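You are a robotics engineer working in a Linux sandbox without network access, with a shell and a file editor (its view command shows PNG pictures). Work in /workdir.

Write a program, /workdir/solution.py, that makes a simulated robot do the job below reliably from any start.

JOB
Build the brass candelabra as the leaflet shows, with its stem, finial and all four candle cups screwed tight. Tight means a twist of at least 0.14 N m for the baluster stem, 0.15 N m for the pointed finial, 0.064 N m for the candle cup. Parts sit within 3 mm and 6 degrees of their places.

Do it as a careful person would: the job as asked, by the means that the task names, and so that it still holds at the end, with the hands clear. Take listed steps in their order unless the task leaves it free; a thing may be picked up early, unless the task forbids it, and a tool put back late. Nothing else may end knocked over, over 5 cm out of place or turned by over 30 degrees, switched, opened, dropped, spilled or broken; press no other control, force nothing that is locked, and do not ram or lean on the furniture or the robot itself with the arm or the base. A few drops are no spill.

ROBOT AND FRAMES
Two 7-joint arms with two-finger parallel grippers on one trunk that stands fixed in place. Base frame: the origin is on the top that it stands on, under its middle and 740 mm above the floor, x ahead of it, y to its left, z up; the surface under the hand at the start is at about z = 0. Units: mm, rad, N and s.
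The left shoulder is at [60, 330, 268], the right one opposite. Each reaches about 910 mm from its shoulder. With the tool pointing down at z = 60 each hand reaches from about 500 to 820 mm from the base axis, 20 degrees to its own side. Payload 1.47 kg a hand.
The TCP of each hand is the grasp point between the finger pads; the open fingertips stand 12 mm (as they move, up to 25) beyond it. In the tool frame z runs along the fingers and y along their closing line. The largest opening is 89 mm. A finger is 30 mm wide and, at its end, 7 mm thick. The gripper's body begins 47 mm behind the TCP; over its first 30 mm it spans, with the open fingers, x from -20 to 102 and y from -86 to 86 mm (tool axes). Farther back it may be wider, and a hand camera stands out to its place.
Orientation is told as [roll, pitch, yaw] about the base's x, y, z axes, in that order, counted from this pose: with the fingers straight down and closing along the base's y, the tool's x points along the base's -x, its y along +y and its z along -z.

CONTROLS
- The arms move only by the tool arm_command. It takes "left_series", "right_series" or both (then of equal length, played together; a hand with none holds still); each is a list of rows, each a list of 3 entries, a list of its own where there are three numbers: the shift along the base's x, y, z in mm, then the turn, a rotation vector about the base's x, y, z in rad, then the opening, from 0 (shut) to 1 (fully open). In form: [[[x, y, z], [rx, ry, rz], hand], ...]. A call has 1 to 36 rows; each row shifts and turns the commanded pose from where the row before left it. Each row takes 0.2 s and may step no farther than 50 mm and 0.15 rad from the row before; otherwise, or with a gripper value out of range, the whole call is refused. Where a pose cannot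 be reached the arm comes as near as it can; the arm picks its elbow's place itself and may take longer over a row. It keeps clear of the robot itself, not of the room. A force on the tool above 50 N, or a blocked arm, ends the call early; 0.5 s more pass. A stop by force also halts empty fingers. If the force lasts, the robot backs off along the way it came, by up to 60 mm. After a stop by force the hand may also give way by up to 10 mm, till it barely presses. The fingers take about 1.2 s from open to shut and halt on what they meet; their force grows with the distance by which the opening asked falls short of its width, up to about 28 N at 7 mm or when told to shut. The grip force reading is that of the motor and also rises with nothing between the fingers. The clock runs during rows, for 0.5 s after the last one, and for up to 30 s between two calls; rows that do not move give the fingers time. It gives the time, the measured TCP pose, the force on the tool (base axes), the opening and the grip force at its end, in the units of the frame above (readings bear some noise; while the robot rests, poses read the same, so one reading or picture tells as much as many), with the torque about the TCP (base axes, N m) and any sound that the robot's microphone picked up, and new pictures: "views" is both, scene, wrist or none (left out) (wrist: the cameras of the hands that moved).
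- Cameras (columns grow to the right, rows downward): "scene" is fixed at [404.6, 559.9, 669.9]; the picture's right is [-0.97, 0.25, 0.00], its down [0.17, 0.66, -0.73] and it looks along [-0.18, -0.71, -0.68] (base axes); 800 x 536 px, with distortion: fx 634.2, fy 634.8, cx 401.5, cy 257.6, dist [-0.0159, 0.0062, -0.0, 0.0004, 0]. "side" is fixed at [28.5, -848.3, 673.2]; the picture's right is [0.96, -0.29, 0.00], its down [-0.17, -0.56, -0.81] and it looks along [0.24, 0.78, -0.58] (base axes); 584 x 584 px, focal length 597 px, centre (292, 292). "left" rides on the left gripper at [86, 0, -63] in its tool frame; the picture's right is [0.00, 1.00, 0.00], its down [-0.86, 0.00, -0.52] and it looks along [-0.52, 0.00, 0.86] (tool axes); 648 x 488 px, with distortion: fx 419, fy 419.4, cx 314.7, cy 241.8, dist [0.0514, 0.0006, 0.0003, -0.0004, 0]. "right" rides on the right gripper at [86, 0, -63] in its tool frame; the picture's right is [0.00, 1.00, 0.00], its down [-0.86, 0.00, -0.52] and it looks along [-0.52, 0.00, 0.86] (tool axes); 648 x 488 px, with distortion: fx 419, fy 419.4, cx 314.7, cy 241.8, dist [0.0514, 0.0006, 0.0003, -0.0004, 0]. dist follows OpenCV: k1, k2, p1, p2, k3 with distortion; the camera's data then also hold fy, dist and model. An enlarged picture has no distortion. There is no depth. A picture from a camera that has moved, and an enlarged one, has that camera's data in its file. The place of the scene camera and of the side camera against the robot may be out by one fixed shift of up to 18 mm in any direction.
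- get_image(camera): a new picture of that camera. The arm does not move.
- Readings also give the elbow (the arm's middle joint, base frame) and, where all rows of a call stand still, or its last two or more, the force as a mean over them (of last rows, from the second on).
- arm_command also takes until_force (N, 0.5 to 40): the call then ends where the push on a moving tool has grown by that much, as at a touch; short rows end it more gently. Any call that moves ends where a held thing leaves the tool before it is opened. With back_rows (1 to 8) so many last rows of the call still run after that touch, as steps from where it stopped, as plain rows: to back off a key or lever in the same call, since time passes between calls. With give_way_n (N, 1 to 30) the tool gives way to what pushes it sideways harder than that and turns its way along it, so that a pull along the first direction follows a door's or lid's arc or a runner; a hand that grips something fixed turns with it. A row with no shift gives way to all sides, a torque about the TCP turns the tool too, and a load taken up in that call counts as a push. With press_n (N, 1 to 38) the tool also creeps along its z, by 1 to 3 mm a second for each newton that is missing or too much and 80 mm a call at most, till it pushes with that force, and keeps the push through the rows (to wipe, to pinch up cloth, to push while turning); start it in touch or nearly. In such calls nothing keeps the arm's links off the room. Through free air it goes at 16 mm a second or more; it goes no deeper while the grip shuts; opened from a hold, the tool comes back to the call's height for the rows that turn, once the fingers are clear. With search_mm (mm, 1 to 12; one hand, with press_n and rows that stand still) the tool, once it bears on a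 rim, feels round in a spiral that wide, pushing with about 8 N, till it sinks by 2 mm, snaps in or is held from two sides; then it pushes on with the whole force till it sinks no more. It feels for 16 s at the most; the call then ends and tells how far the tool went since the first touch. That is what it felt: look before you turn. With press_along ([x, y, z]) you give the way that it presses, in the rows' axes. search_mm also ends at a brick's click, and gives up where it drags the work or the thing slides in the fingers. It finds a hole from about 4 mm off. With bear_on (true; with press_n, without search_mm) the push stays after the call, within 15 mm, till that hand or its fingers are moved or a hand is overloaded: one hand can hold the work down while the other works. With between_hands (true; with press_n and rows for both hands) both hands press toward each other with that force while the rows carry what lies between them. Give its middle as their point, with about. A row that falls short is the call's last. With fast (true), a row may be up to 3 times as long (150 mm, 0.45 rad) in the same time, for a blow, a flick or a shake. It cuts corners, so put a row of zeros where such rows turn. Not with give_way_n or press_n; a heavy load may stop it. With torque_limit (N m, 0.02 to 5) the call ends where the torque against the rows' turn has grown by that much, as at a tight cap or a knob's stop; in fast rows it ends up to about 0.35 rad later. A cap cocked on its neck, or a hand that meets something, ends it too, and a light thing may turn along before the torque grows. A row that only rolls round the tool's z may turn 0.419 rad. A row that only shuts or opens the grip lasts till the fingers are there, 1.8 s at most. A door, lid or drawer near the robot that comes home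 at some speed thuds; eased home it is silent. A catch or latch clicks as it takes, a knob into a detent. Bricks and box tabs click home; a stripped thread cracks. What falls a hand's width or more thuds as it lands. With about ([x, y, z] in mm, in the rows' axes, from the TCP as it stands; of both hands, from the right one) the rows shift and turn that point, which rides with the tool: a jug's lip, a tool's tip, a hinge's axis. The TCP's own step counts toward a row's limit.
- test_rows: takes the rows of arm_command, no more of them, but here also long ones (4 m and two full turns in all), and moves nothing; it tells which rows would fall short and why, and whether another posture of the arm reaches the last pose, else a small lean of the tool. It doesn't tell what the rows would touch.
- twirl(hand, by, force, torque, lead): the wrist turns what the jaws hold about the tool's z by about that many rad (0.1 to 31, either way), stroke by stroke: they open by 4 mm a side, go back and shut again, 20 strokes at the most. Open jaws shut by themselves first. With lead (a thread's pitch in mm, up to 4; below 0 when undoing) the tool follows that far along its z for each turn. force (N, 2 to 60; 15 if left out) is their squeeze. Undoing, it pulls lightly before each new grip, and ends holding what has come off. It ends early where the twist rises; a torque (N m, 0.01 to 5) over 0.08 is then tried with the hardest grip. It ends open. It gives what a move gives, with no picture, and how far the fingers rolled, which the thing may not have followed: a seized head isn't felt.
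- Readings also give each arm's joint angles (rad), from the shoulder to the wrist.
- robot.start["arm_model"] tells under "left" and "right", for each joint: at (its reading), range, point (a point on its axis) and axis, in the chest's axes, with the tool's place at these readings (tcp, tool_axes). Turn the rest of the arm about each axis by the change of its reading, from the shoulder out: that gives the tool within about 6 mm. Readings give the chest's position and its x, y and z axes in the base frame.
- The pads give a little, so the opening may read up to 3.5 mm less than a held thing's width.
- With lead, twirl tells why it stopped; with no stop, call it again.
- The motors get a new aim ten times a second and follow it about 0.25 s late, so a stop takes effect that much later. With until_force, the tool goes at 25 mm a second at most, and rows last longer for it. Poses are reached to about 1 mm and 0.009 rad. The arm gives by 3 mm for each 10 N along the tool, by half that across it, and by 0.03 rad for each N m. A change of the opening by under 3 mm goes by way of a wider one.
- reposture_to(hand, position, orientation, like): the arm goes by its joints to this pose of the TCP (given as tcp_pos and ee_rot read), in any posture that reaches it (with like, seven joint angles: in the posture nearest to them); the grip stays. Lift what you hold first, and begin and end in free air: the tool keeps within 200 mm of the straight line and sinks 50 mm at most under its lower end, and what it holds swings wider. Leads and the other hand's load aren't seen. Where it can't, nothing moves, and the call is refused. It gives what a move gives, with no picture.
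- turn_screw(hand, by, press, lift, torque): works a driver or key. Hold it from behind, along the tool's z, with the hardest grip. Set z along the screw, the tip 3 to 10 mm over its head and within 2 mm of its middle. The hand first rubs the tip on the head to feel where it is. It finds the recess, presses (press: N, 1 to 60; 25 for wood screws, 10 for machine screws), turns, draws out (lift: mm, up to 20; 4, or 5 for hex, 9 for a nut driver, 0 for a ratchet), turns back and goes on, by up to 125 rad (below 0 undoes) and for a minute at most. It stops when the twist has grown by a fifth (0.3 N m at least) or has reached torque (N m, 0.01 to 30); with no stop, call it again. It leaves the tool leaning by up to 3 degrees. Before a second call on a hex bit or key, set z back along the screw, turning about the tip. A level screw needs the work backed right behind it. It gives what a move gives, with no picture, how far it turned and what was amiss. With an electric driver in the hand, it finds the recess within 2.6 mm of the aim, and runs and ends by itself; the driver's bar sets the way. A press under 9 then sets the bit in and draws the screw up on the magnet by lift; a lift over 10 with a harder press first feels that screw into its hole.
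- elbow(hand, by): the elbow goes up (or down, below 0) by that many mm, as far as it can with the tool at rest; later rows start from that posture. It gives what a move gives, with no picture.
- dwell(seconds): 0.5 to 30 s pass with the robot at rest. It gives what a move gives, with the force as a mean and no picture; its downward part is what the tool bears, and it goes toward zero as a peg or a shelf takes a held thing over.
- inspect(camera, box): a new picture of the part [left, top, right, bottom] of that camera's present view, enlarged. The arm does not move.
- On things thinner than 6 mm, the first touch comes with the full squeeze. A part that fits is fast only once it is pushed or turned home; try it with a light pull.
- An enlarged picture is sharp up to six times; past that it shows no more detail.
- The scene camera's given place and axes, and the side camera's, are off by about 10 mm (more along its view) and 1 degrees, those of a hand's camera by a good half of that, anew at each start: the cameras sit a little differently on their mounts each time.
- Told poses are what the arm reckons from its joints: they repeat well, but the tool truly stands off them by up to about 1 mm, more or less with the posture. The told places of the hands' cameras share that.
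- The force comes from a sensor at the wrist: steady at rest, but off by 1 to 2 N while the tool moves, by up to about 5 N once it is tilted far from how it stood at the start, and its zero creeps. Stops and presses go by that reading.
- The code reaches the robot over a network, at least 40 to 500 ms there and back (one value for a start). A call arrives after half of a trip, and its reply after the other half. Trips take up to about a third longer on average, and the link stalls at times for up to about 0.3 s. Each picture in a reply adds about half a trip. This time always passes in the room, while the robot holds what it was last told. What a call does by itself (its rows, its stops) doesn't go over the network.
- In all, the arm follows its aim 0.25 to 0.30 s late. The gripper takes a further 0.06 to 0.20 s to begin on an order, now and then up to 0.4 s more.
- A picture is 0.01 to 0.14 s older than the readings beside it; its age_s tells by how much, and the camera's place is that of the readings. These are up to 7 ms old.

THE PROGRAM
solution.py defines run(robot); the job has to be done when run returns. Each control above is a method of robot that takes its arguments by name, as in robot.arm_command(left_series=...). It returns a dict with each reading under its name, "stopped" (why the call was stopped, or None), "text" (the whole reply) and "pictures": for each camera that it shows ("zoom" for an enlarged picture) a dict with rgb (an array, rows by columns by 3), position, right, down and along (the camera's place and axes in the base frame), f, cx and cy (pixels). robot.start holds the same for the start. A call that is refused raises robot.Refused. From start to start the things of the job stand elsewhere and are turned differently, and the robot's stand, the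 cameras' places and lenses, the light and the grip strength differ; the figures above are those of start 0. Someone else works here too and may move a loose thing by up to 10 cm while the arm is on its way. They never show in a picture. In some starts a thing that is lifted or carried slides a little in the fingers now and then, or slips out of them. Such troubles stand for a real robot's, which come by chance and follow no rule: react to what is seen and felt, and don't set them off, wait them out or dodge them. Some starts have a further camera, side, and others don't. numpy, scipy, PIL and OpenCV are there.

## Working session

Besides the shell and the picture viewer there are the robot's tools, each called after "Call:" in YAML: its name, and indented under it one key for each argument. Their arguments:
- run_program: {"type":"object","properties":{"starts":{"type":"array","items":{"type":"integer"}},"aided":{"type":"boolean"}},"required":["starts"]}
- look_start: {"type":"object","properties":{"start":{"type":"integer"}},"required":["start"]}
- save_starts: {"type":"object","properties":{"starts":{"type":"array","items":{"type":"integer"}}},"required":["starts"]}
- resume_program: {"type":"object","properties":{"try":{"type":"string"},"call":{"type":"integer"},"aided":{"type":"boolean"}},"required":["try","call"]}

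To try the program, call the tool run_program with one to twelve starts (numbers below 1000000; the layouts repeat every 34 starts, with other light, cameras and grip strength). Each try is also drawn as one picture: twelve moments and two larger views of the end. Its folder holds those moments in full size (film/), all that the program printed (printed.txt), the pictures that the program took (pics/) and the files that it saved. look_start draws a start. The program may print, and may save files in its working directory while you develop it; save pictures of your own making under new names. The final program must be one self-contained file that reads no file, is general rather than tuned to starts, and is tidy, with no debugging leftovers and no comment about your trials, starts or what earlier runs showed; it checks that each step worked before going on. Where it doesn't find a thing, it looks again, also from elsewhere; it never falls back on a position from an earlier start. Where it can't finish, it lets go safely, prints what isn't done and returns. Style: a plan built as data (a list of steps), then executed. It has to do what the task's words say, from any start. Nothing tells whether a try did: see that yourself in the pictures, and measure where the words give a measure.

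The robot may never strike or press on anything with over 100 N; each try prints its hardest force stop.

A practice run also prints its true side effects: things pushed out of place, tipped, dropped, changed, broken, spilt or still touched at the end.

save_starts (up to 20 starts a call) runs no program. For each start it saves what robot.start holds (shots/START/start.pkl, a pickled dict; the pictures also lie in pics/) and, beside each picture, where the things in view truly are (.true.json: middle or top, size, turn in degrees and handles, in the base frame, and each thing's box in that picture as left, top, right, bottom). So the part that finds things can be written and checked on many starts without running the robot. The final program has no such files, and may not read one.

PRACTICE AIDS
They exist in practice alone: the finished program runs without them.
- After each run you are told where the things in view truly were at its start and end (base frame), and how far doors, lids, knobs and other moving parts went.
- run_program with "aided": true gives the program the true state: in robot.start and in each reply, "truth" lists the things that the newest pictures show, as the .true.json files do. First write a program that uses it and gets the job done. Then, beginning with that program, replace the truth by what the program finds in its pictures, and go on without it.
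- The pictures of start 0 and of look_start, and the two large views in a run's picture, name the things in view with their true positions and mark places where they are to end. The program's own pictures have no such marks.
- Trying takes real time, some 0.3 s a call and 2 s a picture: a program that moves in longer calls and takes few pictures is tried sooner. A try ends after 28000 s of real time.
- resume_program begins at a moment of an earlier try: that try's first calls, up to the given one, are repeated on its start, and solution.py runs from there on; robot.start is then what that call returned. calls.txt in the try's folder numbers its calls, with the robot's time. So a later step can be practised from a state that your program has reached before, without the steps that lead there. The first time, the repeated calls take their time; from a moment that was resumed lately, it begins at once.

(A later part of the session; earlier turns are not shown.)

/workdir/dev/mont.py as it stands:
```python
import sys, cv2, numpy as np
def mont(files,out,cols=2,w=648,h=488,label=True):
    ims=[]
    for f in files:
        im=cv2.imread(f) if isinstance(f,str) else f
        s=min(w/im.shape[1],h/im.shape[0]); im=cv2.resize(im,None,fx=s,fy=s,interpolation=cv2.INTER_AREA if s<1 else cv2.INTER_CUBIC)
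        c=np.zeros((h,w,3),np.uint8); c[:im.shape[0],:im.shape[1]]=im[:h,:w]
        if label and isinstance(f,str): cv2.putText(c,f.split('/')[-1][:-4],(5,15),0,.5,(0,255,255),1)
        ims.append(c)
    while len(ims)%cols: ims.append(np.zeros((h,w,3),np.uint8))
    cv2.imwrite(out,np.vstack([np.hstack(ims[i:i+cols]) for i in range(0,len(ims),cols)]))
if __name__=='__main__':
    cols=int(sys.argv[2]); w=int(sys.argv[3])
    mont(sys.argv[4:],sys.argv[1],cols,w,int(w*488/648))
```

```bash
cd /workdir; cat > dev/sh.sh <<'EOF'
sed -E 's/q=\[[^]]*, ([-0-9.]+)\]/q7=\1/; s/ stop=None \[\]//; s/ stop=.*\[("|.)stopped in/ STOP/; s/r=\[[^,]*, [^,]*, ([-0-9.]+)\]/y=\1/; s/, .size.: \[[^]]*\]//; s/, .foot_top_z.*//; s/ gf=[0-9.]+//' $1 | grep -v '  pic \|like\|repost\| go t\| back t' | cut -c1-${2:-190}
EOF
sh dev/sh.sh runs/008_start13/printed.txt
```

```text
[501.0, 159.0] [332.  80.]
[20] grip t=12.2 p=[501.2, 159.3, 102.4] y=0.627 F=[0.1, 0.2, -0.4] T=[-0.03, 0.03, 0.0] gap=25.2 q7=-2.168
[46] down t=26.0 p=[332.0, 79.9, 141.5] y=-1.092 F=[1.0, -2.4, -4.6] T=[0.05, 0.0, 0.0] gap=25.2 q7=2.77 STOP row 8 (left hand): the force on the tool changed by as much as was asked; the co
[50] press t=27.4 p=[332.1, 79.7, 141.5] y=-1.092 F=[-1.6, 0.8, 2.2] T=[0.01, 0.03, 0.0] gap=25.2 q7=2.77
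   TRUTH {'name': 'baluster stem', 'centre': [332.0, 80.0, 107.0], 'yaw': 156.0, 'tilt': 0
[59] fwd t=30.8 p=[332.6, 80.3, 140.2] y=-0.138 F=[-0.4, 0.9, 2.5] T=[-0.01, 0.05, 0.01] gap=25.2 q7=-2.431
   TRUTH {'name': 'baluster stem', 'centre': [332.0, 80.0, 106.0], 'yaw': -149.0, 'tilt': 0
[78] fwd t=40.0 p=[332.3, 80.6, 137.3] y=-0.146 F=[-1.1, 0.8, 2.8] T=[-0.02, 0.03, 0.04] gap=25.2 q7=-2.454
[95] fwd t=47.8 p=[332.6, 80.2, 135.2] y=-0.145 F=[-0.3, 2.7, 1.1] T=[-0.02, 0.03, 0.03] gap=24.8 q7=-2.44
   TRUTH {'name': 'baluster stem', 'centre': [332.0, 80.0, 103.0], 'yaw': -41.0, 'tilt': 0
[115] fwd t=56.3 p=[332.1, 80.4, 134.1] y=-0.136 F=[0.0, 0.3, 0.0] T=[-0.01, 0.06, -0.02] gap=25.2 q7=-2.443
[131] fwd t=63.9 p=[331.9, 79.6, 133.1] y=1.315 F=[0.4, -0.2, -0.1] T=[0.04, 0.04, -0.2] gap=24.8 q7=-1.035 STOP row 11 (left hand): the torque grew by the amount asked; the commanded pose i
   TRUTH {'name': 'baluster stem', 'centre': [332.0, 81.0, 102.0], 'yaw': 154.0, 'tilt': 0
[139] fine t=67.8 p=[332.3, 80.0, 133.0] y=1.841 F=[0.6, 0.2, 0.0] T=[0.01, 0.06, 0.17] gap=25.2 q7=-0.525
[141] fine t=68.8 p=[332.2, 79.9, 132.9] y=1.763 F=[0.3, 0.1, -0.2] T=[0.0, 0.04, 0.1] gap=25.2 q7=-0.6
[143] fine t=69.8 p=[332.2, 79.8, 132.9] y=1.688 F=[-0.4, -0.3, 0.1] T=[-0.02, -0.01, 0.24] gap=24.8 q7=-0.674
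[150] fine t=73.5 p=[332.2, 80.5, 132.7] y=2.208 F=[0.5, 0.6, 0.1] T=[0.01, 0.02, 0.16] gap=25.2 q7=-0.171
[152] fine t=74.6 p=[332.2, 80.5, 132.7] y=2.124 F=[-0.1, 0.2, 0.1] T=[-0.02, -0.02, 0.13] gap=25.2 q7=-0.253
[154] fine t=75.6 p=[332.2, 80.5, 132.6] y=2.049 F=[-0.2, -0.6, 0.1] T=[0.06, 0.01, 0.23] gap=24.8 q7=-0.325
   TRUTH {'name': 'baluster stem', 'centre': [332.0, 81.0, 102.0], 'yaw': 151.0, 'tilt': 0
[158] grip t=77.0 p=[332.2, 80.5, 132.6] y=2.04 F=[0.1, -0.4, 0.1] T=[0.05, 0.0, 0.0] gap=42.8 q7=-0.333
   TRUTH {'name': 'candelabra foot', 'centre': [332.0, 81.0, 24.0], 'yaw': -97.0, 'tilt': 0
[174] grip t=87.0 p=[482.2, 79.0, 26.7] y=0.466 F=[0.8, -0.4, -0.3] T=[0.0, 0.05, 0.0] gap=56.0 q7=-2.18
[192] down t=96.2 p=[332.0, 81.0, 174.5] y=0.258 F=[0.2, 0.0, -2.9] T=[0.0, 0.03, 0.0] gap=56.0 q7=-2.145
[196] press t=97.7 p=[332.4, 80.7, 166.1] y=0.258 F=[0.0, 0.4, -0.4] T=[0.03, 0.07, 0.01] gap=56.0 q7=-2.145
   TRUTH {'name': 'arm hub', 'centre': [332.0, 81.0, 148.0], 'yaw': -86.0, 'tilt': 0
[200] down t=98.9 p=[332.1, 80.9, 166.1] y=0.258 F=[-0.3, 0.3, -2.2] T=[-0.01, 0.04, 0.01] gap=56.0 q7=-2.145 STOP row 2 (left hand): the force on the tool changed by as much as was asked; t
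[202] grip t=100.2 p=[332.2, 80.9, 166.1] y=0.258 F=[0.1, 0.0, 0.0] T=[0.0, 0.01, 0.0] gap=75.5 q7=-2.145
   TRUTH {'name': 'arm hub', 'centre': [332.0, 81.0, 148.0], 'yaw': -86.0, 'tilt': 0
[218] grip t=109.1 p=[329.4, -53.1, 54.8] y=0.043 F=[0.5, 0.1, 0.1] T=[-0.01, 0.05, 0.01] gap=23.5 q7=-2.133
[243] down t=122.2 p=[332.2, 80.6, 218.1] y=-1.094 F=[-0.5, 0.3, -0.1] T=[-0.02, 0.05, 0.0] gap=23.5 q7=2.773 STOP row 7 (left hand): the force on the tool changed by as much as was asked; t
[246] press t=123.6 p=[332.2, 80.5, 218.1] y=-1.094 F=[-2.7, 2.5, 6.2] T=[0.07, 0.05, 0.0] gap=23.5 q7=2.773
   TRUTH {'name': 'pointed finial', 'centre': [332.0, 80.0, 197.0], 'yaw': 65.0, 'tilt': 0
[256] fwd t=127.0 p=[332.2, 80.4, 217.2] y=-0.136 F=[-2.4, 3.7, 7.3] T=[0.18, 0.04, 0.03] gap=23.5 q7=-2.279
   TRUTH {'name': 'pointed finial', 'centre': [332.0, 80.0, 196.0], 'yaw': 120.0, 'tilt': 0
[272] fwd t=135.9 p=[331.9, 80.7, 213.5] y=-0.14 F=[-0.7, 0.0, 3.2] T=[0.04, 0.03, 0.02] gap=23.5 q7=-2.286
[289] fwd t=143.8 p=[331.9, 80.6, 211.3] y=-0.138 F=[0.1, 0.0, -0.1] T=[0.02, -0.01, -0.03] gap=23.2 q7=-2.288
   TRUTH {'name': 'pointed finial', 'centre': [332.0, 81.0, 195.0], 'yaw': -131.0, 'tilt': 0
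[307] fwd t=152.0 p=[332.2, 80.6, 210.7] y=-0.145 F=[-0.2, 1.0, 3.2] T=[0.01, 0.04, 0.02] gap=23.5 q7=-2.299
[324] fwd t=159.9 p=[332.0, 80.5, 209.1] y=-0.14 F=[0.1, 0.3, 0.7] T=[-0.07, 0.02, -0.03] gap=23.5 q7=-2.293
   TRUTH {'name': 'pointed finial', 'centre': [332.0, 81.0, 193.0], 'yaw': -23.0, 'tilt': 0
[347] fwd t=168.2 p=[332.3, 80.6, 207.3] y=-0.138 F=[0.5, -0.1, 0.0] T=[0.0, 0.08, -0.02] gap=23.5 q7=-2.297
[369] fwd t=176.9 p=[331.8, 80.7, 206.3] y=-0.138 F=[0.4, 0.3, 0.0] T=[-0.02, 0.06, -0.02] gap=23.5 q7=-2.306
   TRUTH {'name': 'pointed finial', 'centre': [332.0, 81.0, 191.0], 'yaw': 86.0, 'tilt': 0
[383] fwd t=183.0 p=[332.1, 81.1, 205.9] y=-1.897 F=[-0.1, -0.9, -0.2] T=[-0.01, 0.01, -0.12] gap=23.2 q7=1.984 STOP row 4 (left hand): the torque grew by the amount asked; the commanded pos
   TRUTH {'name': 'pointed finial', 'centre': [332.0, 81.0, 191.0], 'yaw': 59.0, 'tilt': 0
[393] fine t=186.7 p=[332.2, 81.4, 206.2] y=-1.365 F=[-0.6, -0.1, -0.1] T=[-0.03, 0.03, 0.17] gap=23.5 q7=2.489
[395] fine t=187.7 p=[332.1, 81.3, 206.2] y=-1.451 F=[0.3, 0.1, -0.1] T=[-0.01, 0.03, 0.13] gap=23.5 q7=2.407
[398] fine t=188.8 p=[332.2, 81.5, 206.2] y=-1.524 F=[0.1, 0.1, -0.2] T=[0.01, 0.04, 0.12] gap=23.5 q7=2.349
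[401] fine t=189.8 p=[332.2, 81.4, 206.2] y=-1.602 F=[0.2, 0.1, -0.4] T=[0.0, 0.02, 0.17] gap=23.2 q7=2.272
[403] fine t=190.8 p=[332.3, 81.5, 206.2] y=-1.684 F=[0.2, -0.1, 0.2] T=[0.02, 0.06, 0.2] gap=23.2 q7=2.194
[406] fine t=191.9 p=[332.3, 81.6, 206.1] y=-1.765 F=[0.4, -0.2, -0.4] T=[-0.01, 0.03, 0.24] gap=23.2 q7=2.115
[414] fine t=195.6 p=[332.2, 81.1, 206.0] y=-1.241 F=[-0.1, -0.6, -0.2] T=[0.01, 0.06, 0.16] gap=23.5 q7=2.611
[417] fine t=196.6 p=[332.2, 81.1, 206.0] y=-1.323 F=[0.2, 0.0, 0.0] T=[-0.01, 0.03, 0.2] gap=23.2 q7=2.531
[420] fine t=197.7 p=[332.2, 81.1, 206.0] y=-1.405 F=[0.3, 0.2, 0.2] T=[-0.04, 0.06, 0.25] gap=23.2 q7=2.452
   TRUTH {'name': 'pointed finial', 'centre': [332.0, 81.0, 191.0], 'yaw': 46.0, 'tilt': 0
[425] grip t=199.1 p=[332.2, 81.1, 205.9] y=-1.416 F=[0.4, 0.2, -0.1] T=[-0.04, 0.07, 0.0] gap=40.5 q7=2.443
   TRUTH {'name': 'arm hub', 'centre': [332.0, 81.0, 148.0], 'yaw': -88.0, 'tilt': 0
[439] grip t=206.3 p=[190.5, 75.5, 42.4] y=-1.902 F=[-0.2, 0.3, -0.1] T=[-0.04, 0.01, 0.01] gap=8.8 q7=2.313
[459] down t=215.3 p=[374.9, 82.3, 198.3] y=-3.105 F=[0.2, -0.1, -1.1] T=[0.02, 0.05, 0.0] gap=8.8 q7=0.705 STOP row 5 (left hand): the force on the tool changed by as much as was asked; the
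[462] press t=216.8 p=[374.6, 82.1, 188.6] y=-3.105 F=[0.1, 0.0, -1.0] T=[-0.01, 0.08, -0.01] gap=8.8 q7=0.705
   TRUTH {'name': 'scroll arm', 'centre': [389.0, 82.0, 173.0], 'yaw': 2.0, 'tilt': 1
[467] grip t=218.2 p=[374.6, 82.1, 188.3] y=-3.105 F=[0.1, 0.0, 0.1] T=[-0.02, 0.02, 0.0] gap=26.5 q7=0.705
   TRUTH {'name': 'scroll arm', 'centre': [390.0, 83.0, 172.0], 'yaw': 2.0, 'tilt': 2
[484] grip t=228.8 p=[324.2, -199.3, 38.3] y=-0.108 F=[0.1, -0.1, -0.3] T=[0.01, 0.02, -0.01] gap=46.8 q7=-2.115
[505] down t=240.1 p=[424.6, 83.6, 209.8] y=-3.112 F=[1.1, 0.1, 1.0] T=[0.01, 0.09, -0.02] gap=46.8 q7=0.623 STOP row 10 (left hand): the force on the tool changed by as much as was asked; t
[508] press t=241.6 p=[425.0, 83.7, 207.9] y=-3.11 F=[1.7, 0.3, 3.9] T=[0.02, 0.1, -0.01] gap=46.8 q7=0.621
   TRUTH {'name': 'drip pan', 'centre': [425.0, 84.0, 191.0], 'yaw': 105.0, 'tilt': 2
[514] grip t=243.8 p=[424.6, 84.0, 208.6] y=-3.11 F=[0.5, -0.1, -0.1] T=[0.01, 0.07, 0.0] gap=70.8 q7=0.621
   TRUTH {'name': 'drip pan', 'centre': [424.0, 84.0, 193.0], 'yaw': 105.0, 'tilt': 2
[527] grip t=253.7 p=[455.4, -136.0, 44.2] y=0.131 F=[0.0, 0.2, 0.1] T=[-0.04, 0.03, 0.0] gap=27.5 q7=-2.124
[548] down t=267.0 p=[424.3, 84.0, 233.3] y=-0.946 F=[1.5, -0.3, -0.9] T=[-0.04, 0.03, 0.0] gap=27.5 q7=2.793 STOP row 9 (left hand): the force on the tool changed by as much as was asked; t
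[550] press t=268.5 p=[425.6, 83.7, 232.3] y=-0.946 F=[1.7, -0.3, 5.9] T=[-0.11, 0.3, 0.02] gap=27.5 q7=2.786
   TRUTH {'name': 'candle cup', 'centre': [425.0, 84.0, 209.0], 'yaw': 54.0, 'tilt': 2
[560] fwd t=271.9 p=[425.7, 83.8, 230.1] y=0.014 F=[1.9, -0.5, 4.3] T=[-0.03, 0.07, 0.0] gap=27.2 q7=-2.524
   TRUTH {'name': 'candle cup', 'centre': [425.0, 84.0, 208.0], 'yaw': 106.0, 'tilt': 2
[576] fwd t=280.8 p=[424.2, 84.2, 226.2] y=0.012 F=[1.8, 0.1, 1.6] T=[-0.02, 0.07, -0.01] gap=27.2 q7=-2.536
[593] fwd t=289.3 p=[424.3, 83.9, 224.3] y=0.007 F=[0.1, 0.4, -0.2] T=[0.0, 0.06, -0.02] gap=27.2 q7=-2.545
   TRUTH {'name': 'candle cup', 'centre': [424.0, 84.0, 207.0], 'yaw': -139.0, 'tilt': 1
[609] fwd t=296.7 p=[423.9, 83.3, 223.8] y=2.208 F=[1.4, 0.7, -0.2] T=[-0.02, 0.0, -0.03] gap=27.2 q7=-0.356 STOP row 9 (left hand): the torque grew by the amount asked; the commanded pose i
   TRUTH {'name': 'candle cup', 'centre': [424.0, 83.0, 207.0], 'yaw': 56.0, 'tilt': 2
[619] fine t=300.8 p=[423.6, 83.1, 224.0] y=2.73 F=[-0.3, -1.9, 0.3] T=[-0.13, 0.06, 0.2] gap=27.2 q7=0.157
[631] fine t=304.7 p=[423.8, 83.0, 223.8] y=-3.032 F=[-1.2, -1.8, 0.3] T=[-0.09, 0.07, 0.2] gap=27.2 q7=0.679
   TRUTH {'name': 'candle cup', 'centre': [425.0, 83.0, 206.0], 'yaw': 53.0, 'tilt': 2
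[637] grip t=306.1 p=[423.9, 83.3, 223.7] y=-3.04 F=[0.1, 0.0, 0.1] T=[-0.01, 0.02, -0.01] gap=45.2 q7=0.674
```

```bash
cd /workdir; ls; ls dev runs view src; cat solution.py; cat dev/ex.py
```

```text
dev
pics
runs
shots
solution.py
src
start0
view
dev:
__pycache__
ba.py
ex.py
kin0.py
mont.py
pk.py
rect.py
sh.sh

runs:
003_start0
004_start3
005_start6
006_start3
006_start6
007_start12
007_start6
008_start12
008_start13
008_start46
008_start47

src:

view:
a.png
b.png
c.png
scenes0.png
scenes12.png
scenes18.png
scenes24.png
scenes30.png
scenes6.png
import sys; sys.path.insert(0,'/workdir/dev')
from ex import *
Z=[0,0,0]
def run(robot):
    e=Ex(robot); L='left'; Rr='right'
    T=robot.start['truth']
    def near(n,xy,T=T): return min([t for t in T if n in t['name'] and t['tilt']<3] or [dict(centre=[0,0,0],yaw=0,tilt=-1)],key=lambda t:np.linalg.norm(np.array(t['centre'][:2])-xy))
    def truth(n,at,size=80):
        e.pic('scene',n,at,size); t=e.pics[-1]['truth']; c=[a for a in t if n in a['name']]
        t=min(c,key=lambda a:np.linalg.norm(np.array(a['centre'])-at)) if c else None; print('   TRUTH',t,flush=True); return t
    def az(p): return np.arctan2(p[1]-330,p[0]-60)
    def pick(xy,z,w,yaw=None):
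        e.rep(L,[*xy,290],rpy(0,0,az(xy)+1 if yaw is None else yaw)); e.go(L,[*xy,z+30],g=w); e.go(L,[*xy,z],step=15,still=1); e.grip(L,0); e.go(L,[*xy,z+20],step=10); e.go(L,[*xy,290])
    def seat(xy,z,yaw,press=6):
        e.rep(L,[*xy,290],rpy(0,0,yaw)); e.go(L,[*xy,z+5],step=25,still=2)
        e.go(L,[*xy,z-20],step=2.5,until_force=3,tag='down')
        e.rows(L,[[Z,Z,0]]*4,'press',press_n=press)
    def screw(name,xy,zc,w,pitch,lim):
        n=13
        fwd=[[[0,0,-pitch*.41/6.283],[0,0,-.41],0]]*n
        for k in range(16):
            y0=e.last['left_ee_rot'][2]
            r=e.rows(L,fwd,'fwd',torque_limit=lim)
            if k%2==0 or r['stopped']: truth(name,[*xy,zc])
            if r['stopped']: break
            e.rows(L,[[Z,Z,w]]+[[Z,[0,0,.41],w]]*n+[[Z,Z,0]],'back')
        for lim2 in (lim,lim):
            e.rows(L,[[Z,Z,w]]+[[Z,[0,0,.3],w]]*2+[[Z,Z,0]],'back')
            for k in range(6):
                r=e.rows(L,[[Z,[0,0,-.04],0]]*2,'fine')
                if abs(r['left_wrist_torque'][2])>lim2: break
        truth(name,[*xy,zc]); e.grip(L,w+.1); e.go(L,[*xy,290])
    try:
        e.rep(Rr,[300,-600,300],rpy(0,0,1))
        s=near('stem',[0,0])['centre'][:2]; f=np.array(near('foot',[0,0])['centre'][:2]); print(s,f)
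        pick(s,102,.6); 
        if e.last['left_finger_gap']<20: return
        seat(f,102+48,az(f)-.35); truth('stem',[*f,60]); screw('stem',f,60,.38,1.25,.2)
        f=np.array(truth('foot',[*f,30])['centre'][:2])
        h=near('hub',[0,0]); pick(h['centre'][:2],26,.9); seat(f,195,az(f)+1); t=truth('hub',[*f,160])
        if e.last['left_tcp_pos'][2]>185: e.rows(L,[[Z,Z,0]]*4,'search',press_n=8,search_mm=4); t=truth('hub',[*f,160])
        e.go(L,[*e.cmd[L][0][:2],160],step=3,until_force=4,tag='down'); e.grip(L,.85); e.go(L,[*f,290]); t=truth('hub',[*f,160])
        pick(near('finial',[0,0])['centre'][:2],55,.6); seat(f,224,az(f)-.35); truth('finial',[*f,190]); screw('finial',f,190,.36,1.,.2)
        t=truth('hub',[*f,160]); a=np.radians(t['yaw']); a+=np.pi/2*np.round((az(f)+1-a)/(np.pi/2)); u=np.array([np.cos(a),np.sin(a)])
        t=near('scroll',[400,100]); b=np.radians(t['yaw']); pick(np.array(t['centre'][:2])-14*np.array([np.cos(b),np.sin(b)]),42,.45,b+np.pi)
        seat(f+43*u,42+158,a+np.pi); truth('scroll',[*(f+50*u),170],120)
        if e.last['left_tcp_pos'][2]>195: e.rows(L,[[Z,Z,0]]*4,'search',press_n=8,search_mm=4)
        e.grip(L,.3); e.by(L,[0,0,100]); t=truth('scroll',[*(f+50*u),170],120)
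        b=np.radians(t['yaw']); c=np.array(t['centre'][:2])+34*np.array([np.cos(b),np.sin(b)])
        pick(near('pan',[300,0])['centre'][:2],38,.8); seat(c,199.3+22,a+np.pi); truth('pan',[*c,190])
        if e.last['left_tcp_pos'][2]>215: e.rows(L,[[Z,Z,0]]*4,'search',press_n=6,search_mm=4)
        e.grip(L,.8); e.by(L,[0,0,70]); t=truth('pan',[*c,190])
        pick(near('cup',[450,-50])['centre'][:2],44,.6); seat(c,199.3+44,az(c)-.35); truth('cup',[*c,200]); screw('cup',c,200,.41,1.,.1)
    finally: e.save()
import numpy as np, pickle, time, os
from scipy.spatial.transform import Rotation as Rot
R0=np.diag([-1.,1.,-1.])
def rpy(r=0,p=0,y=0): return Rot.from_euler('xyz',[r,p,y]).as_matrix()@R0
def pose(r,h): return np.array(r[h+'_tcp_pos'],float), Rot.from_euler('xyz',r[h+'_ee_rot']).as_matrix()@R0
class Ex:
    def __init__(s,robot):
        s.r=robot; s.last=robot.start; s.cmd={h:list(pose(s.last,h)) for h in('left','right')}
        s.g={h:min(1,s.last[h+'_finger_gap']/89) for h in('left','right')}; s.pics=[]; s.t0=time.time()
    def show(s,h,tag=''):
        r=s.last
        print(f"[{time.time()-s.t0:.0f}] {tag} t={r['t']} p={r[h+'_tcp_pos']} r={r[h+'_ee_rot']} F={r[h+'_force']} T={r[h+'_wrist_torque']} gap={r[h+'_finger_gap']} gf={r[h+'_grasp_force']} q={r[h+'_joint angles']} stop={r['stopped']}",
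          [l for l in r['text'].split('\n') if not l.startswith(('left','right','chest','t:'))],flush=True)
    def rows(s,h,rows,tag='',**k):
        s.last=s.r.arm_command(**{h+'_series':rows},**k)
        if s.last['stopped'] or 'press_n' in k or 'give_way_n' in k: s.cmd[h]=list(pose(s.last,h))
        else:
            for d,w,g in rows:
                s.cmd[h][0]=s.cmd[h][0]+d; s.cmd[h][1]=Rot.from_rotvec(w).as_matrix()@s.cmd[h][1]
        s.g[h]=rows[-1][2]; s.show(h,tag); return s.last
    def go(s,h,p=None,R=None,g=None,step=45,still=0,tag='go',**k):
        p0,Ra=s.cmd[h]; p=p0 if p is None else np.array(p,float); R=Ra if R is None else R
        g=s.g[h] if g is None else g
        d=p-p0; w=Rot.from_matrix(R@Ra.T).as_rotvec()
        n=int(max(np.linalg.norm(d)/step,np.linalg.norm(w)/0.14))+1
        rows=[[(d/n).tolist(),(w/n).tolist(),g]]*n+[[[0,0,0],[0,0,0],g]]*still
        for i in range(0,len(rows),36): s.rows(h,rows[i:i+36],tag,**k)
        return s.last
    def by(s,h,d,**k): return s.go(h,s.cmd[h][0]+d,**k)
    def grip(s,h,g): return s.rows(h,[[[0,0,0],[0,0,0],g]],'grip')
    def call(s,name,h,**k):
        s.last=getattr(s.r,name)(**(k if name=='dwell' else dict(k,hand=h)))
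        if name!='dwell': s.cmd[h]=list(pose(s.last,h))
        s.show(h,name); return s.last
    def pic(s,cam,tag='',at=None,size=None,box=None):
        if at is not None:
            if cam in('left','right'):
                p,R=pose(s.last,cam); c=p+R@[86,0,-63]; A=R@np.array([[0,1,0],[-.8564,0,-.5163],[-.5163,0,.8564]]).T
                P=s.r.start['pictures'].get(cam) or dict(f=419,cx=320,cy=244)
            else:
                P=s.r.start['pictures'][cam]; c=P['position']; A=np.array([P['right'],P['down'],P['along']]).T
            x=A.T@(np.array(at)-c); u=P['f']*x[0]/x[2]+P['cx']; v=P['f']*x[1]/x[2]+P['cy']; r=P['f']*size/2/x[2]
            W,H=(648,488) if cam in('left','right') else (800,536)
            box=[int(max(0,u-r*4/3)),int(max(0,v-r)),int(min(W,u+r*4/3)),int(min(H,v+r))]
        r=s.r.get_image(camera=cam) if box is None else s.r.inspect(camera=cam,box=box)
        P=list(r['pictures'].values())[0]
        s.pics.append(dict(P,cam=cam,tag=tag,zoom=box is not None,state={k:v for k,v in s.last.items() if k not in('pictures','text')},truth=r.get('truth')))
        print('  pic',len(s.pics)-1,cam,tag,box,flush=True)
        return P
    def save(s): pickle.dump(s.pics,open('pics.pkl','wb'))
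    def rep(s,h,p,R,q3=0.):
        from kin0 import Chain
        q=Chain(s.r.start,h).ik(np.array(p,float),R,q3); print('   like',None if q is None else q.round(2))
        k={} if q is None else dict(like=q.tolist())
        s.call('reposture_to',h,position=list(map(float,p)),orientation=Rot.from_matrix(R@R0.T).as_euler('xyz').tolist(),**k)
        s.cmd[h]=[np.array(p,float),R]
```

```bash
cd /workdir; cat dev/kin0.py dev/ba.py dev/rect.py dev/pk.py dev/sh.sh; ls runs/008_start47 runs/008_start47/film shots/0 shots/0/pics; cat shots/0/pics/*scene.true.json | head -80
```

```text
import numpy as np
from scipy.spatial.transform import Rotation as Rot
class Chain:
    def __init__(s,start,h):
        m=start['arm_model'][h]; s.at=np.array(m['at']); s.range=np.array(m['range']); o=np.array(start['chest position'])
        s.point=np.array(m['point'])+o; s.axis=np.array(m['axis']); s.axis/=np.linalg.norm(s.axis,axis=1)[:,None]
        s.T=np.eye(4); u,_,v=np.linalg.svd(np.array(m['tool_axes']).T); s.T[:3,:3]=u@v; s.T[:3,3]=np.array(m['tcp'])+o
    def fk(s,q):
        M=np.eye(4); pts=[];ax=[]
        for i in range(7):
            pts.append(M[:3,:3]@s.point[i]+M[:3,3]); ax.append(M[:3,:3]@s.axis[i])
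            E=np.eye(4); E[:3,:3]=Rot.from_rotvec(s.axis[i]*(q[i]-s.at[i])).as_matrix(); E[:3,3]=s.point[i]-E[:3,:3]@s.point[i]; M=M@E
        return M@s.T,np.array(pts),np.array(ax)
    def ik(s,p,R,q3=0.):
        sg=s.axis[0][2]; az=np.arctan2(p[1]-s.point[0][1],p[0]-s.point[0][0]); out=[]
        for q7 in(-2,0,2):
            q=np.array([sg*az,0,q3,2.1,0,1.1,q7])
            for it in range(60):
                T,P,A=s.fk(q); e=np.r_[(p-T[:3,3])/300,Rot.from_matrix(R@T[:3,:3].T).as_rotvec()]
                J=np.c_[np.cross(A,T[:3,3]-P)/300,A].T; J[:,2]=0
                d=J.T@np.linalg.solve(J@J.T+1e-4*np.eye(6),e); q=np.clip(q+d*min(1,.5/(abs(d).max()+1e-9)),*s.range.T)
                if abs(e).max()<1e-4: out.append(q); break
        return min(out,key=lambda q:abs(q[4])+.1*abs(q[6])) if out else None
import sys,pickle,cv2,numpy as np,time
from scipy.spatial.transform import Rotation as Rot
from scipy.optimize import least_squares
sys.path.insert(0,'/workdir/dev')
from ex import pose
np.set_printoptions(precision=3,suppress=True,linewidth=160)
def axes(P):
    A=np.array([P['right'],P['down'],P['along']]).T
    u,_,v=np.linalg.svd(A); return u@v
def norm(P,uv):
    K=np.array([[P['f'],0,P['cx']],[0,P.get('fy',P['f']),P['cy']],[0,0,1]])
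    return cv2.undistortPoints(np.asarray(uv,float).reshape(-1,1,2),K,np.asarray(P.get('dist',np.zeros(5)),float)).reshape(-1,2)
def match(Ps):
    sift=cv2.SIFT_create(contrastThreshold=0.01,enable_precise_upscale=True)
    F=[]
    for P in Ps:
        g=cv2.cvtColor(P['rgb'],cv2.COLOR_RGB2GRAY)
        k,d=sift.detectAndCompute(g,None); F.append((norm(P,[a.pt for a in k]),d))
    M=[]
    bf=cv2.BFMatcher()
    for i in range(len(Ps)):
        for j in range(i):
            m=[a for a,b in bf.knnMatch(F[i][1],F[j][1],k=2) if a.distance<.7*b.distance]
            for a in m: M.append((i,j,*F[i][0][a.queryIdx],*F[j][0][a.trainIdx]))
    return np.array(M)
def resid(x,Ps,M,free=False):
    dR=Rot.from_rotvec(x[3:6]/1000).as_matrix()
    A=np.array([axes(P) for P in Ps]); C=np.array([P['position'] for P in Ps])+A@x[:3]; A=A@dR
    if free:
        y=x[6:].reshape(-1,6); C=C+y[:,:3]; A=Rot.from_rotvec(y[:,3:]/1000).as_matrix()@A
    i,j=M[:,0].astype(int),M[:,1].astype(int)
    a=np.einsum('nij,nj->ni',A[i],np.c_[M[:,2:4],np.ones(len(M))]); b=np.einsum('nij,nj->ni',A[j],np.c_[M[:,4:6],np.ones(len(M))])
    a/=np.linalg.norm(a,axis=1)[:,None]; b/=np.linalg.norm(b,axis=1)[:,None]
    n=np.cross(a,b); n/=np.linalg.norm(n,axis=1)[:,None]; t=C[j]-C[i]
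    d=(t*n).sum(1); ab=(a*b).sum(1); s=((t*a).sum(1)-ab*(t*b).sum(1))/(1-ab**2)
    X=C[i]+a*s[:,None]
    return d/np.maximum(np.abs(s),60)*419,X
if __name__=='__main__':
    P=pickle.load(open(sys.argv[1]+'/pics.pkl','rb'))
    for p in P:
        t,R=pose(p['state'],p['cam']); print(p['cam'],R.T@(p['position']-t),Rot.from_matrix(R.T@axes(p)).as_rotvec(),p['f'],p['cx'],p['cy'])
    Ps=[p for p in P if p['cam']=='left' and not p['zoom']][:12]
    t=time.time(); M=match(Ps); print(len(M),time.time()-t)
    x=np.zeros(6); r,X=resid(x,Ps,M); M=M[(abs(r)<20)&(X[:,2]<200)&(X[:,2]>-30)]; print(len(M))
    for sc in(5,1,.3):
        x=least_squares(lambda x:resid(x,Ps,M)[0],x,loss='cauchy',f_scale=sc).x; r,X=resid(x,Ps,M); print(x,np.median(abs(r)),(abs(r)<1).sum())
    z=X[abs(r)<.7,2]; print(np.histogram(z,np.arange(-4,4.1,.5)))
    x2=least_squares(lambda x:np.r_[resid(x,Ps,M,True)[0],x[6:]*.5],np.r_[x,np.zeros(6*len(Ps))],loss='cauchy',f_scale=.3).x
    r,X=resid(x2,Ps,M,True); print(x2[:6],np.median(abs(r))); print(x2[6:].reshape(-1,6))
    z=X[abs(r)<.7,2]; print(np.histogram(z,np.arange(-4,4.1,.5)))
from ba import *
def calib(Ps):
    M=match(Ps); x=np.zeros(6); r,X=resid(x,Ps,M); M=M[(abs(r)<20)&(X[:,2]<200)&(X[:,2]>-30)]
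    for sc in(5,1,.4): x=least_squares(lambda x:np.r_[resid(x,Ps,M)[0],x*.05],x,loss='cauchy',f_scale=sc).x
    r,X=resid(x,Ps,M); print('cal',x,np.median(abs(r)),(abs(r)<1).sum()); return x
def project(P,X,x=np.zeros(6)):
    A=axes(P); C=P['position']+A@x[:3]; A=A@Rot.from_rotvec(x[3:6]/1000).as_matrix()
    c=(X-C)@A; a,b=c[...,0]/c[...,2],c[...,1]/c[...,2]
    if 'dist' in P:
        k1,k2,p1,p2,k3=P['dist']; r=a*a+b*b; s=1+k1*r+k2*r*r
        a,b=a*s+2*p1*a*b+p2*(r+2*a*a),b*s+p1*(r+2*b*b)+2*p2*a*b
    return np.stack([P['f']*a+P['cx'],P.get('fy',P['f'])*b+P['cy']],-1)
def rect(P,x,O,U,V,ur,vr,s=8,grid=10):
    u=np.arange(ur[0],ur[1],1/s); v=np.arange(vr[1],vr[0],-1/s)
    X=np.array(O,float)+u[None,:,None]*np.array(U,float)+v[:,None,None]*np.array(V,float)
    m=project(P,X,x).astype(np.float32); im=cv2.remap(P['rgb'][:,:,::-1].copy(),m[...,0],m[...,1],cv2.INTER_CUBIC)
    im=(255*(im/255.)**.75).astype(np.uint8); o=im.copy()
    for a in range(int(np.ceil(ur[0]/grid))*grid,int(ur[1]),grid):
        c=int((a-ur[0])*s); cv2.line(o,(c,0),(c,len(v)),(255,255,0),1); cv2.putText(im,str(a),(c+2,12),0,.45,(0,255,255),1); cv2.putText(o,str(a),(c+2,12),0,.45,(0,255,255),1)
    for a in range(int(np.ceil(vr[0]/grid))*grid,int(vr[1]),grid):
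        c=int((vr[1]-a)*s); cv2.line(o,(0,c),(len(u),c),(255,255,0),1); cv2.putText(im,str(a),(2,c-2),0,.45,(0,255,255),1); cv2.putText(o,str(a),(2,c-2),0,.45,(0,255,255),1)
    return cv2.addWeighted(im,.65,o,.35,0)
def hcat(ims):
    h=max(i.shape[0] for i in ims); return np.hstack([np.pad(i,((0,h-i.shape[0]),(0,4),(0,0))) for i in ims])
import sys,pickle,cv2
sys.path.insert(0,'/workdir/dev')
from mont import mont
P=pickle.load(open(sys.argv[1]+'/pics.pkl','rb'))
cols=int(sys.argv[3]); w=int(sys.argv[4])
idx=[int(i) for i in sys.argv[5:]] or range(len(P))
ims=[]
for i in idx:
    im=P[i]['rgb'][:,:,::-1].copy(); cv2.putText(im,f"{i} {P[i].get('tag','')}",(5,22),0,.7,(0,255,255),2); ims.append(im)
mont(ims,sys.argv[2],cols,w,int(w*488/648))
sed -E 's/q=\[[^]]*, ([-0-9.]+)\]/q7=\1/; s/ stop=None \[\]//; s/ stop=.*\[("|.)stopped in/ STOP/; s/r=\[[^,]*, [^,]*, ([-0-9.]+)\]/y=\1/; s/, .size.: \[[^]]*\]//; s/, .foot_top_z.*//; s/ gf=[0-9.]+//' $1 | grep -v '  pic \|like\|repost\| go t\| back t' | cut -c1-${2:-190}
runs/008_start47:
calls.txt
film
film.png
pics
pics.pkl
printed.txt
solution.py

runs/008_start47/film:
00_0s.png
01_28s.png
02_57s.png
03_74s.png
04_114s.png
05_146s.png
06_185s.png
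07_236s.png
08_300s.png
09_362s.png
10_454s.png
11_537s.png

shots/0:
pics
start.pkl

shots/0/pics:
000_left.json
000_left.png
000_left.true.json
000_right.json
000_right.png
000_right.true.json
000_scene.json
000_scene.png
000_scene.true.json
000_side.json
000_side.png
000_side.true.json
{"time_s": 0.0, "things": [{"name": "candelabra foot", "centre": [248.0, -24.0, 24.0], "size": [116.0, 116.0, 48.0], "yaw": -70.0, "tilt": 0, "foot_top_z": [0.0, 48.0], "box": [356, 283, 435, 344]}, {"name": "arm hub", "centre": [110.0, 70.0, 9.0], "size": [55.0, 55.0, 18.0], "yaw": -174.0, "tilt": 0, "foot_top_z": [0.0, 18.0], "box": [487, 322, 529, 359]}, {"name": "scroll arm", "centre": [321.0, 180.0, 34.0], "size": [88.0, 20.0, 60.0], "yaw": -48.0, "tilt": 10, "foot_top_z": [-3.0, 71.0], "box": [349, 398, 412, 461]}, {"name": "drip pan", "centre": [166.0, -240.0, 21.0], "size": [48.0, 48.0, 10.0], "yaw": -95.0, "tilt": 0, "foot_top_z": [16.0, 26.0], "box": [397, 194, 425, 215]}, {"name": "scroll arm", "centre": [102.0, 24.0, 40.0], "size": [88.0, 20.0, 60.0], "yaw": 79.0, "tilt": 21, "foot_top_z": [-4.0, 84.0], "box": [493, 285, 518, 325]}, {"name": "drip pan", "centre": [159.0, -319.0, 21.0], "size": [48.0, 48.0, 10.0], "yaw": -95.0, "tilt": 0, "foot_top_z": [16.0, 26.0], "box": [390, 168, 417, 188]}, {"name": "scroll arm", "centre": [176.0, 127.0, 28.0], "size": [88.0, 20.0, 60.0], "yaw": -76.0, "tilt": 1, "foot_top_z": [-3.0, 58.0], "box": [457, 339, 501, 410]}, {"name": "drip pan", "centre": [245.0, -247.0, 21.0], "size": [48.0, 48.0, 10.0], "yaw": -95.0, "tilt": 0, "foot_top_z": [16.0, 26.0], "box": [350, 199, 379, 220]}, {"name": "scroll arm", "centre": [307.0, -131.0, 28.0], "size": [88.0, 20.0, 60.0], "yaw": -4.0, "tilt": 1, "foot_top_z": [-3.0, 58.0], "box": [312, 245, 370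, 274]}, {"name": "drip pan", "centre": [238.0, -326.0, 21.0], "size": [48.0, 48.0, 10.0], "yaw": -95.0, "tilt": 0, "foot_top_z": [16.0, 26.0], "box": [346, 172, 373, 191]}, {"name": "baluster stem", "centre": [471.0, 226.0, 68.0], "size": [30.0, 30.0, 135.0], "yaw": 128.0, "tilt": 0, "foot_top_z": [0.0, 135.0], "box": [232, 443, 273, 521]}, {"name": "pointed finial", "centre": [219.0, -153.0, 34.0], "size": [24.0, 24.0, 68.0], "yaw": -135.0, "tilt": 0, "foot_top_z": [0.0, 68.0], "box": [386, 220, 401, 257]}, {"name": "candle cup", "centre": [372.0, -264.0, 21.0], "size": [29.0, 29.0, 41.0], "yaw": 77.0, "tilt": 0, "foot_top_z": [0.0, 41.0], "box": [279, 199, 297, 228]}, {"name": "candle cup", "centre": [378.0, -326.0, 21.0], "size": [29.0, 29.0, 41.0], "yaw": -44.0, "tilt": 0, "foot_top_z": [0.0, 41.0], "box": [271, 179, 289, 205]}, {"name": "candle cup", "centre": [397.0, -56.0, 21.0], "size": [29.0, 29.0, 41.0], "yaw": -70.0, "tilt": 0, "foot_top_z": [0.0, 41.0], "box": [279, 289, 300, 321]}, {"name": "candle cup", "centre": [495.0, -373.0, 21.0], "size": [29.0, 29.0, 41.0], "yaw": -120.0, "tilt": 0, "foot_top_z": [0.0, 41.0], "box": [201, 173, 220, 200]}]}
```

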